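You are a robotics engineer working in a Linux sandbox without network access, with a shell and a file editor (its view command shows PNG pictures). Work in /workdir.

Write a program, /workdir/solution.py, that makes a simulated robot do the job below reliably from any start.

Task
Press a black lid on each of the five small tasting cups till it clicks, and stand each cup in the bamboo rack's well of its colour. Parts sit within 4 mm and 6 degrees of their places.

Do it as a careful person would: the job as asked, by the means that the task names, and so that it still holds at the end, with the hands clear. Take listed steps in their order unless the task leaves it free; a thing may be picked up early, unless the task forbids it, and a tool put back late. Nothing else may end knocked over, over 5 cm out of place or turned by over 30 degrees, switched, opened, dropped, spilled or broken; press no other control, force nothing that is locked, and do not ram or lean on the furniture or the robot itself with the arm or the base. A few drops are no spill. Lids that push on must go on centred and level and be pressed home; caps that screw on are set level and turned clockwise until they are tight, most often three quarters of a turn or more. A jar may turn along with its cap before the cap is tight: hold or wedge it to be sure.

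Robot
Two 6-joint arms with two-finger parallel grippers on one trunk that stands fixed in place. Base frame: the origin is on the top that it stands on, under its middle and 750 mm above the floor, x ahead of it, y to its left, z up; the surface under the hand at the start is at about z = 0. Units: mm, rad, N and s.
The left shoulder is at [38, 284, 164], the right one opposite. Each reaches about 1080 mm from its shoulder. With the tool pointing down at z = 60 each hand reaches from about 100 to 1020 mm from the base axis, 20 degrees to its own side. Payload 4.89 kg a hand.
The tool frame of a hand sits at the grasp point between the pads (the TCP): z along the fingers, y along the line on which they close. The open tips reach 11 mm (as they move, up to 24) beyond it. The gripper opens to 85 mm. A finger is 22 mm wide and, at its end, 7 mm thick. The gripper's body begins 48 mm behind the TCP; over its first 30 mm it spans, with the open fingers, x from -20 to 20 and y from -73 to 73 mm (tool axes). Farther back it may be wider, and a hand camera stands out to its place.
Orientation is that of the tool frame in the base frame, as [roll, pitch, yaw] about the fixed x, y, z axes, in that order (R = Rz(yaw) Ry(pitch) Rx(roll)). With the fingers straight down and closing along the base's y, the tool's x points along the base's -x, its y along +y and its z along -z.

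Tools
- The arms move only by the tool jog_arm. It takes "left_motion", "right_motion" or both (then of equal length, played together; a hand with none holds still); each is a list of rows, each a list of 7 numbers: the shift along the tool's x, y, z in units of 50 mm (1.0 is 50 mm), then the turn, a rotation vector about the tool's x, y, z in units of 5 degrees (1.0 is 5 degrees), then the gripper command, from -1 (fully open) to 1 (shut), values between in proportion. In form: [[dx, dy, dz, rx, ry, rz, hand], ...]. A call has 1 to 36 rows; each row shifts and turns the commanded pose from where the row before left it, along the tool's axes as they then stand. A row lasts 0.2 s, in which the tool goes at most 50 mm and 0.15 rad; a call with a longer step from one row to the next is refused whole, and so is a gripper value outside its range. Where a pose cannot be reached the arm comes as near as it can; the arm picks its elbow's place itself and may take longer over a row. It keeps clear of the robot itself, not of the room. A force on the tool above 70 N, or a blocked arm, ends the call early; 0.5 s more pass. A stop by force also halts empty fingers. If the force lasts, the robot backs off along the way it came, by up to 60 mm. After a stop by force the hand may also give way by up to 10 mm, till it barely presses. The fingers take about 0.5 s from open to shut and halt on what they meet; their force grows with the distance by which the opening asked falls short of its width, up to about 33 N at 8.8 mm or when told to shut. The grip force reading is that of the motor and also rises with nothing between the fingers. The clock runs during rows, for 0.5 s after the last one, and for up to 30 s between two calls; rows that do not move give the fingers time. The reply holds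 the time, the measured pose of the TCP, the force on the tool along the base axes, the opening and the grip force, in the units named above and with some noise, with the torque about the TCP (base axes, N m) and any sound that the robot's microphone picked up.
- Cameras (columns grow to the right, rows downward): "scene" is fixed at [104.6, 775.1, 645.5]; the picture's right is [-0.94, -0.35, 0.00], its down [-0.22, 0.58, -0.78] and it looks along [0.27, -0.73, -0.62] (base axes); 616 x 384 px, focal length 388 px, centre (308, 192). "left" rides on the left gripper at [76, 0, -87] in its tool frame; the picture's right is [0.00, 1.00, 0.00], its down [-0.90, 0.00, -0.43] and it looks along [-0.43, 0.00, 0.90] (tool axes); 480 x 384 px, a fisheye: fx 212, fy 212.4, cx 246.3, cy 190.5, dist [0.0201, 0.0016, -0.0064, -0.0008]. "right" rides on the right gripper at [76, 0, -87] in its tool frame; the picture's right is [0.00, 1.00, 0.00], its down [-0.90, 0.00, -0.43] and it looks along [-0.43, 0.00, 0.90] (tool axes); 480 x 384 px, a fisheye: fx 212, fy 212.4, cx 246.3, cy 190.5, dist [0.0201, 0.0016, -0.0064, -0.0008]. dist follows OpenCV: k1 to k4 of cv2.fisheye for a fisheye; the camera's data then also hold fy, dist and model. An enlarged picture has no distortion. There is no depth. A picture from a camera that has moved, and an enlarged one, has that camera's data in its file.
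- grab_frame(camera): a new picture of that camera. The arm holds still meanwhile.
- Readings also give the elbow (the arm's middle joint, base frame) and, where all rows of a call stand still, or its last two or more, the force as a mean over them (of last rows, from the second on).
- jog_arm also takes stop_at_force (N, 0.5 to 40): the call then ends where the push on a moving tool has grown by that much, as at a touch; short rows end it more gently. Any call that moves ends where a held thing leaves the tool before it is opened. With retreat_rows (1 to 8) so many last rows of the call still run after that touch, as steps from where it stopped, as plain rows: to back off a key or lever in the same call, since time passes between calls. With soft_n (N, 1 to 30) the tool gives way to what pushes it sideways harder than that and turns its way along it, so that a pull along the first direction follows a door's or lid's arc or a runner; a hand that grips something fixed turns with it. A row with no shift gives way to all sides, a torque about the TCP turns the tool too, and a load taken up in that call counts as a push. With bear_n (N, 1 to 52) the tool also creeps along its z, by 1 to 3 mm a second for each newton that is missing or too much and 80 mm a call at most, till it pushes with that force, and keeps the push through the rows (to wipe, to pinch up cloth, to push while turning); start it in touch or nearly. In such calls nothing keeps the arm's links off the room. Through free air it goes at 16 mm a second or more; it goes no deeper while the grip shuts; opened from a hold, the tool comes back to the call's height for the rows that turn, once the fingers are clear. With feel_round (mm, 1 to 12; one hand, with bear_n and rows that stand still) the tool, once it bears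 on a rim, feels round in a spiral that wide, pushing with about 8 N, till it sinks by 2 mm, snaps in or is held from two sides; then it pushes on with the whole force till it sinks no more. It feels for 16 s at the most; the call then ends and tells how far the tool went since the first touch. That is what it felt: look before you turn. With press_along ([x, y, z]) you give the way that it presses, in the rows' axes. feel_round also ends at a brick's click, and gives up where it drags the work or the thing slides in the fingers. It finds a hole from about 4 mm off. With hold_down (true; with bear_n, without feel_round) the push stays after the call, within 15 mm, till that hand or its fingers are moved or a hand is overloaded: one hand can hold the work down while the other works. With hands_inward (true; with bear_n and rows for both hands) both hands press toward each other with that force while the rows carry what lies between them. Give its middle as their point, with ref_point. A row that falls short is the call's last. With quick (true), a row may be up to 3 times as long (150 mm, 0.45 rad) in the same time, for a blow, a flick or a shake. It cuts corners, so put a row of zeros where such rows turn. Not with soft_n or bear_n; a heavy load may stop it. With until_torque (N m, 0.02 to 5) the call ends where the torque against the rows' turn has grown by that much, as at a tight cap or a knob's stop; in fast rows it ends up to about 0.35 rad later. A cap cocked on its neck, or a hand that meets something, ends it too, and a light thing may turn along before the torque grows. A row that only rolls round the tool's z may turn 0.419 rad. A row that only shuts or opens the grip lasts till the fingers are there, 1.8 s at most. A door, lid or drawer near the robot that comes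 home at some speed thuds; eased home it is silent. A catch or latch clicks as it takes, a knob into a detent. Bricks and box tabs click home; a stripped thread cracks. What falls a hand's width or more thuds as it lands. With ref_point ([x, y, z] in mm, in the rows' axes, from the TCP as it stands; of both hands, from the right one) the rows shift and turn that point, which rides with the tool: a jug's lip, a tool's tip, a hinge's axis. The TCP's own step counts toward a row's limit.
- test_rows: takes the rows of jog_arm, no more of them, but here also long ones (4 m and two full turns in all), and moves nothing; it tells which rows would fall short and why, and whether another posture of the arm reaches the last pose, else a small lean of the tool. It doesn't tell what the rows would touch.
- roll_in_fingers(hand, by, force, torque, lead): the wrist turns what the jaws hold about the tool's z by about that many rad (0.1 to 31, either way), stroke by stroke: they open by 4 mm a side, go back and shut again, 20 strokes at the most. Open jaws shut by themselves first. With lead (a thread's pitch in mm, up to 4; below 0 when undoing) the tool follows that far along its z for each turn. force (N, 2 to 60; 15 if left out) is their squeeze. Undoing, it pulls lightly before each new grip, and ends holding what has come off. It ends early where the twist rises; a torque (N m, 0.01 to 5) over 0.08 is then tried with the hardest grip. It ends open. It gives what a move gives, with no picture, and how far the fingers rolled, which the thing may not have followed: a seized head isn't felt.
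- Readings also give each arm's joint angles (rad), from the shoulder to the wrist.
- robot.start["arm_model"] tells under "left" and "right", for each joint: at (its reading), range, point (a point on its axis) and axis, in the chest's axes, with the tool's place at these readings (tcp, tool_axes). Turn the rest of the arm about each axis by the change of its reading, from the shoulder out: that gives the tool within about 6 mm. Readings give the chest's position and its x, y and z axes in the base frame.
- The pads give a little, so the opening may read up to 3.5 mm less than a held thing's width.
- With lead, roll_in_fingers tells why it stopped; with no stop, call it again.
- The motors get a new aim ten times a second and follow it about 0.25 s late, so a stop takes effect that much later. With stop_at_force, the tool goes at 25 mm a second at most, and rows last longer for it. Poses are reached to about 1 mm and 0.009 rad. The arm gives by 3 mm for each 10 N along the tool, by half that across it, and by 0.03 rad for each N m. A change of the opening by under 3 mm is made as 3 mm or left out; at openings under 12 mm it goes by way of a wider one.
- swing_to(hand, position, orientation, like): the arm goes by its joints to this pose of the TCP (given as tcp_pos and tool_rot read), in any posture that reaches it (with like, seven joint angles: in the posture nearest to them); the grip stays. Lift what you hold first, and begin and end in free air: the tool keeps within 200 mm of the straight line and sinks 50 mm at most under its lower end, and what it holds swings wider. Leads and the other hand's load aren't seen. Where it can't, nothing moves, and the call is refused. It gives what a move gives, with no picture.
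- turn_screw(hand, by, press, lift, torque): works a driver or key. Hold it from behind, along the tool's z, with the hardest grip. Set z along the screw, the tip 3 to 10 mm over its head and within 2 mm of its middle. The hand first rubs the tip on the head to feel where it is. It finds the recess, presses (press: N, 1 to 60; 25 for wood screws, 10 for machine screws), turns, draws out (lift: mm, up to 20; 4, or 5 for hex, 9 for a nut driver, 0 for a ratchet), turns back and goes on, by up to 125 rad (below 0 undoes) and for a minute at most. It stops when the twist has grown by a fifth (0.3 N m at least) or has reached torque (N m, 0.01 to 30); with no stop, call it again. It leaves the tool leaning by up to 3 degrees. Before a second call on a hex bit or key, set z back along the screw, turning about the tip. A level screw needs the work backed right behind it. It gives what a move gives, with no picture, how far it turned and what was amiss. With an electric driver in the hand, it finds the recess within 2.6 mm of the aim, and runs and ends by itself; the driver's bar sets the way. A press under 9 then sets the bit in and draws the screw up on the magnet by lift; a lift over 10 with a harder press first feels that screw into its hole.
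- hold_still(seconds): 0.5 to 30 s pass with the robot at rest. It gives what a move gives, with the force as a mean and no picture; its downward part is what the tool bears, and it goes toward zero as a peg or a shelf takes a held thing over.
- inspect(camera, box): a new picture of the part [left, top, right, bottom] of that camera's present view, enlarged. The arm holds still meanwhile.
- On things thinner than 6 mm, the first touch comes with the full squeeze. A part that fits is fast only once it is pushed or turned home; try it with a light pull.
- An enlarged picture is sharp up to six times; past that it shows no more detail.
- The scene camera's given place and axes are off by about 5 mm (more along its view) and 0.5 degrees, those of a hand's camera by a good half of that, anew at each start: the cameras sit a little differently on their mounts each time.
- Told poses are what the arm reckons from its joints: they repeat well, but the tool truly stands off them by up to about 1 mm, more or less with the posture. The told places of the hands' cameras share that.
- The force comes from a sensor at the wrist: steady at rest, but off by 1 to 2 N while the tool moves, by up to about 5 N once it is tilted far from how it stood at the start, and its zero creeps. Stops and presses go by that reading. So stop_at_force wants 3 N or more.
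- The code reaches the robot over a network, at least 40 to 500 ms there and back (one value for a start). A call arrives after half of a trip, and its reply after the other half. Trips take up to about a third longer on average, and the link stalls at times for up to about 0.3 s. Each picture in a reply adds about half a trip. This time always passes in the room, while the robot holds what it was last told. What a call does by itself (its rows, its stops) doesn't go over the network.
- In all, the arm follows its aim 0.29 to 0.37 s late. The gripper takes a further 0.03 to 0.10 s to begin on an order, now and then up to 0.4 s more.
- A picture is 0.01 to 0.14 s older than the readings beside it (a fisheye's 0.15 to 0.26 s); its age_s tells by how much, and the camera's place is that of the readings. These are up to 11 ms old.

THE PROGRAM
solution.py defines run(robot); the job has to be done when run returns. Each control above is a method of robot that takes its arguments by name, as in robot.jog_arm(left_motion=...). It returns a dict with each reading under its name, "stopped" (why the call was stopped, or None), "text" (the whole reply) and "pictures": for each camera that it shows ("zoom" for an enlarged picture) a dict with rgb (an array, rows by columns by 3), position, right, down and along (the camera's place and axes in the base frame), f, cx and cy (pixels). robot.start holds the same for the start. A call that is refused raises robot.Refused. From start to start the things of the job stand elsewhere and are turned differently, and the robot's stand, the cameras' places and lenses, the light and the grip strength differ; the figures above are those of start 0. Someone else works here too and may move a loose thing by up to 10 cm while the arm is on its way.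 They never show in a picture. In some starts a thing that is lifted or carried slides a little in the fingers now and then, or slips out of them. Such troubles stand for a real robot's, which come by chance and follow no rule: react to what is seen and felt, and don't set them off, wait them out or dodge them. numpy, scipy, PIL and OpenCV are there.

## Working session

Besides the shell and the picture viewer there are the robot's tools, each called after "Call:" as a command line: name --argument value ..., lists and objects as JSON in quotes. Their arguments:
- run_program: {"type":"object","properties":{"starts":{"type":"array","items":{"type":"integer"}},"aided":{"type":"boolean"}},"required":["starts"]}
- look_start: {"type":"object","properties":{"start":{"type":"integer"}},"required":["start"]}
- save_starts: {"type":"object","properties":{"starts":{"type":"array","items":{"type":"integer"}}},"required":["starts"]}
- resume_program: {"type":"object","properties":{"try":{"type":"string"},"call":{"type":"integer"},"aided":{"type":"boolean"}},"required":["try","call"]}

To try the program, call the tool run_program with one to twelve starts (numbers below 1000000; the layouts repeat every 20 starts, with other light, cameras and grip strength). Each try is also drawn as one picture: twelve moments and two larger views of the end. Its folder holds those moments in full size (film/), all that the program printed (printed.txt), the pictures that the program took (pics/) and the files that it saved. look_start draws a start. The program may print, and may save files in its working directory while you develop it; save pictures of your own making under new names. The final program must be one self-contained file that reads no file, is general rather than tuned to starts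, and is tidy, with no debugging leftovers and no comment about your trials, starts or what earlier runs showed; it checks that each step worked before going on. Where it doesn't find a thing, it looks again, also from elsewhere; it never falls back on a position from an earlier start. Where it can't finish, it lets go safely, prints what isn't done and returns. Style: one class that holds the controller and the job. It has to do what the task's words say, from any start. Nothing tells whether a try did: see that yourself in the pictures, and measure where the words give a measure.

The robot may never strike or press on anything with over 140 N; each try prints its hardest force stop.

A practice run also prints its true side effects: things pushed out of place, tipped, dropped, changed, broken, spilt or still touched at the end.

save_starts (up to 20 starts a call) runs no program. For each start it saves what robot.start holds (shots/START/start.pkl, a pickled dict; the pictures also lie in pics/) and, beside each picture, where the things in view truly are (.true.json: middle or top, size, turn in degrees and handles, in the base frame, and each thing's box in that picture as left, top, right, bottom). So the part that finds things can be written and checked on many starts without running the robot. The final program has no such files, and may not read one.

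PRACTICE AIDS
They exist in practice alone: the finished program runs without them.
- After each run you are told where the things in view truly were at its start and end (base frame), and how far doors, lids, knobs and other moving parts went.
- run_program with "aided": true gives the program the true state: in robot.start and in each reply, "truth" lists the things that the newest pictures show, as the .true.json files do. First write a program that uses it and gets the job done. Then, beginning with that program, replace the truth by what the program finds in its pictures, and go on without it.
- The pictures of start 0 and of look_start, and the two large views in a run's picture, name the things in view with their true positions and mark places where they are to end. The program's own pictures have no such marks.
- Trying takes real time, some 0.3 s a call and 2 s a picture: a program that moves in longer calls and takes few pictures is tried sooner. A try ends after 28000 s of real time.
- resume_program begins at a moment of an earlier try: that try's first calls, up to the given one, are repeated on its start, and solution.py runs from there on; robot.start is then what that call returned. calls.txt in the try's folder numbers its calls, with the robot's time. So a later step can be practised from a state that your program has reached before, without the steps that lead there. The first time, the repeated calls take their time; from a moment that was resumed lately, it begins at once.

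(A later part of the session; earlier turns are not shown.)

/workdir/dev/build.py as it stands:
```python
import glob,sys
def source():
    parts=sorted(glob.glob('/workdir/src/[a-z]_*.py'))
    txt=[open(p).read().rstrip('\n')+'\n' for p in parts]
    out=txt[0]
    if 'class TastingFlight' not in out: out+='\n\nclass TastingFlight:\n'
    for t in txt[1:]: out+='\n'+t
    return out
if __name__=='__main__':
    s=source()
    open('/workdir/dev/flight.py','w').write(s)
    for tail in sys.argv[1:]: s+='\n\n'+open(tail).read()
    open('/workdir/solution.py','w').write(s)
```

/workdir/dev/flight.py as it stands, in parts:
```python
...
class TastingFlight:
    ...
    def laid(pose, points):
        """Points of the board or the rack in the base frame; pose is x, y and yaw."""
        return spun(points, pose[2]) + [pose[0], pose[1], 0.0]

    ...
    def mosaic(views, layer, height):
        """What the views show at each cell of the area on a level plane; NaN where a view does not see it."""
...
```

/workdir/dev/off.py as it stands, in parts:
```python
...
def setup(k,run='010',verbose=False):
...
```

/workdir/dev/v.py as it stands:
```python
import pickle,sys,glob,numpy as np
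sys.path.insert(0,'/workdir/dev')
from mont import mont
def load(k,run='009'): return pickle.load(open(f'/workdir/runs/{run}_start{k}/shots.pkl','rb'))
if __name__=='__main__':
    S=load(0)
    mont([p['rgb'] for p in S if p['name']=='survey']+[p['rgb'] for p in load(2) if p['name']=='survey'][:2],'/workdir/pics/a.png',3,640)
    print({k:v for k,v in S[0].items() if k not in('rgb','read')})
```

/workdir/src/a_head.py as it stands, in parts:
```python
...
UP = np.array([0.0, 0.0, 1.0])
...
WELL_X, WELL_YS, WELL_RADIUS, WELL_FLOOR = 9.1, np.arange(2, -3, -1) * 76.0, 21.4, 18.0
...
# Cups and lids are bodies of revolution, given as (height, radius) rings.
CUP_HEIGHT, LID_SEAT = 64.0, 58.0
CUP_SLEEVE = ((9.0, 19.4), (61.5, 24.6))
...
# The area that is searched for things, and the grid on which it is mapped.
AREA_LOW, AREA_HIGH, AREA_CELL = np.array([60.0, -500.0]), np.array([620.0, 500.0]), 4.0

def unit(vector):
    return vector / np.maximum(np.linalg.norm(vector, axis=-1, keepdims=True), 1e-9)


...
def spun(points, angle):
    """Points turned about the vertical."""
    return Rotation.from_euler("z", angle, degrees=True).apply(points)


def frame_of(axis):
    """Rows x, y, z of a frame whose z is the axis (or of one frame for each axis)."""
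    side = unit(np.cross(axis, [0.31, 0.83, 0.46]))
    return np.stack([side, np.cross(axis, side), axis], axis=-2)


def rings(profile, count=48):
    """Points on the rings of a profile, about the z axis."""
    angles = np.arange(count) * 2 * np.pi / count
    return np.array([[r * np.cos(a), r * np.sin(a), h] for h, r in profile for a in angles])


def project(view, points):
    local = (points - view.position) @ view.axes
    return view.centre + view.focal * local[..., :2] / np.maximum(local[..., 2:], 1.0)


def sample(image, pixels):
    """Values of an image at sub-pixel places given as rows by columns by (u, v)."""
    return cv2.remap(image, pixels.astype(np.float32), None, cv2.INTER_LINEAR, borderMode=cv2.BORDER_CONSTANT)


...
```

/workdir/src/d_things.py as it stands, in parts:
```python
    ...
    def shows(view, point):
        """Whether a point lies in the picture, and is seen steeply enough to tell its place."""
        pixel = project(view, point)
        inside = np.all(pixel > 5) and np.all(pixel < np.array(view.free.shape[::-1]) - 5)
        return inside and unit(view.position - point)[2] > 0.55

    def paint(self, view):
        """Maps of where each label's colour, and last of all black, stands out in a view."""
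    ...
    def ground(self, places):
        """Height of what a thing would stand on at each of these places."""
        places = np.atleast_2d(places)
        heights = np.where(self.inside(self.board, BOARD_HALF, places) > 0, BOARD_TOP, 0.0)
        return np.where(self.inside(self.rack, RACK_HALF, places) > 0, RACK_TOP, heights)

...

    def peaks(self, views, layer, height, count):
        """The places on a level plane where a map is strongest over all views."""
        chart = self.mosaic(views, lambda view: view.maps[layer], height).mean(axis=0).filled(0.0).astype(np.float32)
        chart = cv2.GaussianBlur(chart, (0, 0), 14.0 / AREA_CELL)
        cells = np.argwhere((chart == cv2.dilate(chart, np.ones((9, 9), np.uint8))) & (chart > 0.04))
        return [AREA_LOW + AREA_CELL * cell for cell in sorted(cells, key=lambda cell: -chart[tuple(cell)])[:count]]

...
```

```bash
cd /workdir && python3 - <<'E'
s=open('src/d_things.py').read()
a=s.index("    def peaks(")
s=s[:a]+'''    def well(self, colour):
        return self.laid(self.rack, np.array([WELL_X, WELL_YS[colour], WELL_FLOOR]))

    def peaks(self, views, layer, height, least):
        """The places on a level plane where a map shows a patch of a cup's width, strongest first."""
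        chart = self.mosaic(views, lambda view: view.maps[layer], height).mean(axis=0).filled(0.0).astype(np.float32)
        chart = cv2.GaussianBlur(chart, (0, 0), 16.0 / AREA_CELL) - cv2.GaussianBlur(chart, (0, 0), 32.0 / AREA_CELL)
        cells = np.argwhere((chart == cv2.dilate(chart, np.ones((9, 9), np.uint8))) & (chart > least))
        places = [AREA_LOW + AREA_CELL * cell for cell in sorted(cells, key=lambda cell: -chart[tuple(cell)])]
        if self.verbose: print('peaks', layer, [(*(AREA_LOW + AREA_CELL * cell).astype(int).tolist(), round(float(chart[tuple(cell)]), 2)) for cell in sorted(cells, key=lambda cell: -chart[tuple(cell)])][:12])
        return [place for place in places if np.all(place > AREA_LOW + 25) and np.all(place < AREA_HIGH - 25)]

    def sleeve_score(self, views, colour, feet, axis):
        """How well a cup of this colour with its foot at each of these places explains the views."""
        (low, narrow), (high, wide) = CUP_SLEEVE
        points = rings(list(zip(np.linspace(low + 3, high - 5, 5), np.linspace(narrow, wide, 5))), 16)
        normals = unit(unit(points * [1, 1, 0]) - 0.1 * UP) @ frame_of(axis)
        points, middle = points @ frame_of(axis), feet.mean(axis=0) + CUP_HEIGHT / 2 * axis
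        score, area = np.zeros(len(feet)), 1e-9
        for view in views:
            if self.shows(view, middle):
                weights = np.maximum(normals @ unit(view.position - middle), 0.0)
                pixels = project(view, feet[:, None] + points)
                score += (sample(view.maps[colour], pixels) - 0.25) * sample(view.free, pixels) @ weights
                area += len(points) / np.pi
        return score / area

    def guess_cups(self, views, colour):
        """For each place that shows a colour, the likeliest ways in which its cup stands or lies there."""
        lying = [spun([np.cos(LYING_SLOPE), 0.0, np.sin(LYING_SLOPE)], heading) for heading in range(0, 360, 15)]
        groups = []
        for peak in self.peaks(views, colour, 38.0, 0.02)[:3]:
            places = peak + np.array(list(product(np.arange(-24.0, 25.0, 3.0), repeat=2)))
            guesses = []
            for axis, height in [(UP, 32.0), (-UP, 36.0)] + [(axis, 22.7) for axis in lying]:
                feet = np.column_stack([places, self.ground(places) + height]) - CUP_HEIGHT / 2 * axis
                scores = self.sleeve_score(views, colour, feet, axis)
                guesses.append((scores.max(), feet[np.argmax(scores)], axis))
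            best = max(guesses[2:], key=lambda guess: guess[0])
            reverse = max((guess for guess in guesses[2:] if guess[2] @ best[2] < 0), key=lambda guess: guess[0])
            guesses = sorted([*guesses[:2], best, reverse], key=lambda guess: -guess[0])
            if self.verbose: print('   ', peak, [(round(g[0], 2), g[1].round().tolist(), g[2].round(1).tolist()) for g in guesses[:2]])
            if guesses[0][0] > 0.0:
                groups.append([Record(colour=colour, lidded=lidded, foot=foot, axis=axis)
                               for _, foot, axis in guesses for lidded in (False, True)])
        return groups

    def guess_lids(self, views):
        """For each black patch, the ways in which a lid may lie there."""
        groups = []
        for peak in self.peaks(views, -1, 18.0, 0.12):
            foot = np.append(peak, self.ground(peak))
            groups.append([Record(colour=None, lidded=False, foot=foot, axis=UP),
                           Record(colour=None, lidded=False, foot=foot + LID_HEIGHT * UP, axis=-UP)])
        return groups
'''
open('src/d_things.py','w').write(s)
s=open('src/a_head.py').read()
s=s.replace("CUP_HEIGHT, LID_SEAT = 64.0, 58.0","CUP_HEIGHT, LID_HEIGHT, LID_SEAT = 64.0, 15.0, 58.0\nLYING_SLOPE = np.radians(7.5)")
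s=s.replace("np.array([60.0, -500.0]), np.array([620.0, 500.0])","np.array([48.0, -500.0]), np.array([628.0, 500.0])")
open('src/a_head.py','w').write(s)
E
cat > dev/t6.py <<'E'
from off import *
import time
cols=['green','yellow','red','blue','purple']
for k in map(int,sys.argv[1:]):
    F,V,CV,T=setup(k); F.verbose=False; t0=time.time()
    for v in V: F.paint(v)
    out=[]
    for i,c in enumerate(cols):
        t=[t for t in T if t['name'].startswith(c+' tast')][0]
        G=F.guess_cups(V,i)
        out.append([(int(np.linalg.norm(g[0].foot+32*g[0].axis-t['centre'])),round(float(g[0].axis[2]))) for g in G])
    L=np.array([t['centre'][:2] for t in T if 'sip lid' in t['name']])
    print(k,out,'lids',[int(np.linalg.norm(g[0].foot[:2]-L,axis=1).min()) for g in F.guess_lids(V)],round(time.time()-t0,1))
    F.verbose=True; F.guess_lids(V)
E
python3 dev/t6.py 0 2 4 11 14 17 19 28
```

```text
0 [[(1, 1)], [(0, 1), (438, 0), (216, 1)], [(1, 1)], [(9, 0), (643, 0), (343, 0)], [(1, 1)]] lids [6, 2, 2, 3, 8, 114, 270, 198, 132, 160, 303, 149, 191, 126, 268, 158, 124, 359, 277, 106, 364, 198, 82, 308, 102, 110, 256, 268, 298, 318, 104] 2.8
peaks -1 [(364, -312, 0.41), (428, 328, 0.36), (356, 292, 0.34), (208, 376, 0.32), (256, -288, 0.3), (368, -500, 0.26), (240, -176, 0.25), (292, 32, 0.24), (520, -200, 0.23), (476, -384, 0.22), (184, 220, 0.22), (580, -108, 0.21)]
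2 [[(2, 1), (296, 0)], [(1, 1), (554, 0), (453, 0)], [(1, 1), (525, 0), (285, 1)], [(6, 0), (467, 0), (532, 0)], [(1, 1), (463, 0)]] lids [2, 5, 7, 9, 4, 293, 267, 128, 322, 145, 224, 107, 91, 149, 82, 98, 254, 273, 276, 128, 114, 174, 176, 203, 200, 272] 2.6
peaks -1 [(408, 292, 0.39), (372, -320, 0.38), (492, -276, 0.36), (524, 332, 0.31), (260, 364, 0.25), (328, 12, 0.25), (412, -500, 0.23), (112, -368, 0.19), (468, 180, 0.18), (204, 44, 0.18), (468, -136, 0.17), (468, -56, 0.17)]
4 [[(2, 1)], [(539, 0), (0, 1), (378, 0)], [(1, 1)], [(1, 1), (415, -1), (361, 0)], [(1, 1)]] lids [2, 7, 3, 2, 3, 105, 205, 109, 134, 301, 90, 225, 126, 111, 232, 183, 256, 118, 210, 221, 122, 318, 198, 272, 83, 110, 181, 176, 119, 199] 2.9
peaks -1 [(360, 296, 0.38), (420, -312, 0.37), (200, -56, 0.37), (480, 308, 0.36), (192, 360, 0.32), (240, -156, 0.26), (204, 156, 0.24), (368, -500, 0.23), (308, -52, 0.21), (512, -224, 0.21), (120, -368, 0.21), (476, -388, 0.2)]
11 [[(4, 1)], [(0, 1), (327, 1)], [(2, 1)], [(4, 0), (437, -1), (472, 0)], [(3, 1), (411, 0)]] lids [3, 0, 4, 3, 5, 182, 91, 245, 228, 81, 119, 213, 113, 128, 128, 199, 136, 268, 238, 156, 188, 99, 139, 136, 169, 83] 2.7
peaks -1 [(356, -296, 0.41), (408, 244, 0.4), (488, -292, 0.4), (248, 224, 0.31), (524, 268, 0.3), (324, 56, 0.27), (572, -332, 0.23), (120, -368, 0.21), (268, -88, 0.21), (248, 140, 0.2), (572, 156, 0.19), (108, 384, 0.18)]
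14 [[(3, 1)], [(7, 1), (341, 0)], [(2, 1), (331, 1), (451, 0)], [(313, 0), (9, 0), (540, 0)], [(3, 0)]] lids [0, 2, 4, 3, 7, 103, 163, 98, 340, 92, 144, 128, 155, 222, 243, 207, 222, 111, 284, 204, 140, 136, 80, 110, 190, 68] 2.6
peaks -1 [(408, 244, 0.4), (276, 260, 0.38), (528, 312, 0.33), (228, -44, 0.33), (508, -320, 0.33), (328, -48, 0.27), (304, 100, 0.22), (292, 164, 0.21), (116, -368, 0.21), (564, -244, 0.19), (472, -184, 0.19), (472, 132, 0.18)]
17 [[(1, 1)], [(1, 1)], [(1, 1)], [(353, 0), (1, 1), (367, 0)], [(1, 1)]] lids [6, 2, 9, 2, 1, 114, 189, 219, 312, 263, 190, 189, 264, 127, 276, 139, 184, 120, 228, 200, 115, 163, 91, 191, 123] 2.5
peaks -1 [(376, -292, 0.42), (408, 296, 0.4), (484, -316, 0.33), (524, 368, 0.3), (248, 372, 0.26), (572, -248, 0.23), (332, 120, 0.23), (240, 152, 0.22), (420, -500, 0.21), (232, -20, 0.21), (120, -368, 0.2), (296, -124, 0.2)]
19 [[(3, 1)], [(2, 0), (487, 0), (436, 0)], [(1, 1), (417, 1)], [(10, 0), (240, 0), (554, -1)], [(1, 1)]] lids [1, 2, 1, 2, 1, 201, 240, 207, 214, 141, 105, 132, 127, 301, 194, 308, 103, 264, 209, 121, 237, 262, 109, 122, 210, 193] 3.1
peaks -1 [(432, -336, 0.42), (312, -268, 0.4), (368, 264, 0.37), (460, 260, 0.34), (196, 324, 0.28), (284, -68, 0.27), (576, -144, 0.22), (188, 116, 0.22), (560, 496, 0.21), (120, -368, 0.21), (424, -184, 0.2), (468, -436, 0.2)]
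28 [[(5, 1)], [(3, 1)], [(3, 1), (452, 1)], [(282, 0), (12, 0), (617, 0)], [(2, 1), (351, 0), (286, 0)]] lids [1, 4, 1, 8, 7, 129, 113, 129, 341, 96, 182, 174, 152, 170, 79, 257, 129, 172, 186, 163, 114, 149, 273, 209] 2.6
peaks -1 [(400, 268, 0.4), (300, -68, 0.35), (284, 320, 0.35), (508, -356, 0.28), (528, 308, 0.27), (312, 172, 0.25), (344, 32, 0.23), (568, -244, 0.22), (116, -360, 0.2), (568, 224, 0.19), (472, -184, 0.18), (468, -28, 0.18)]
```

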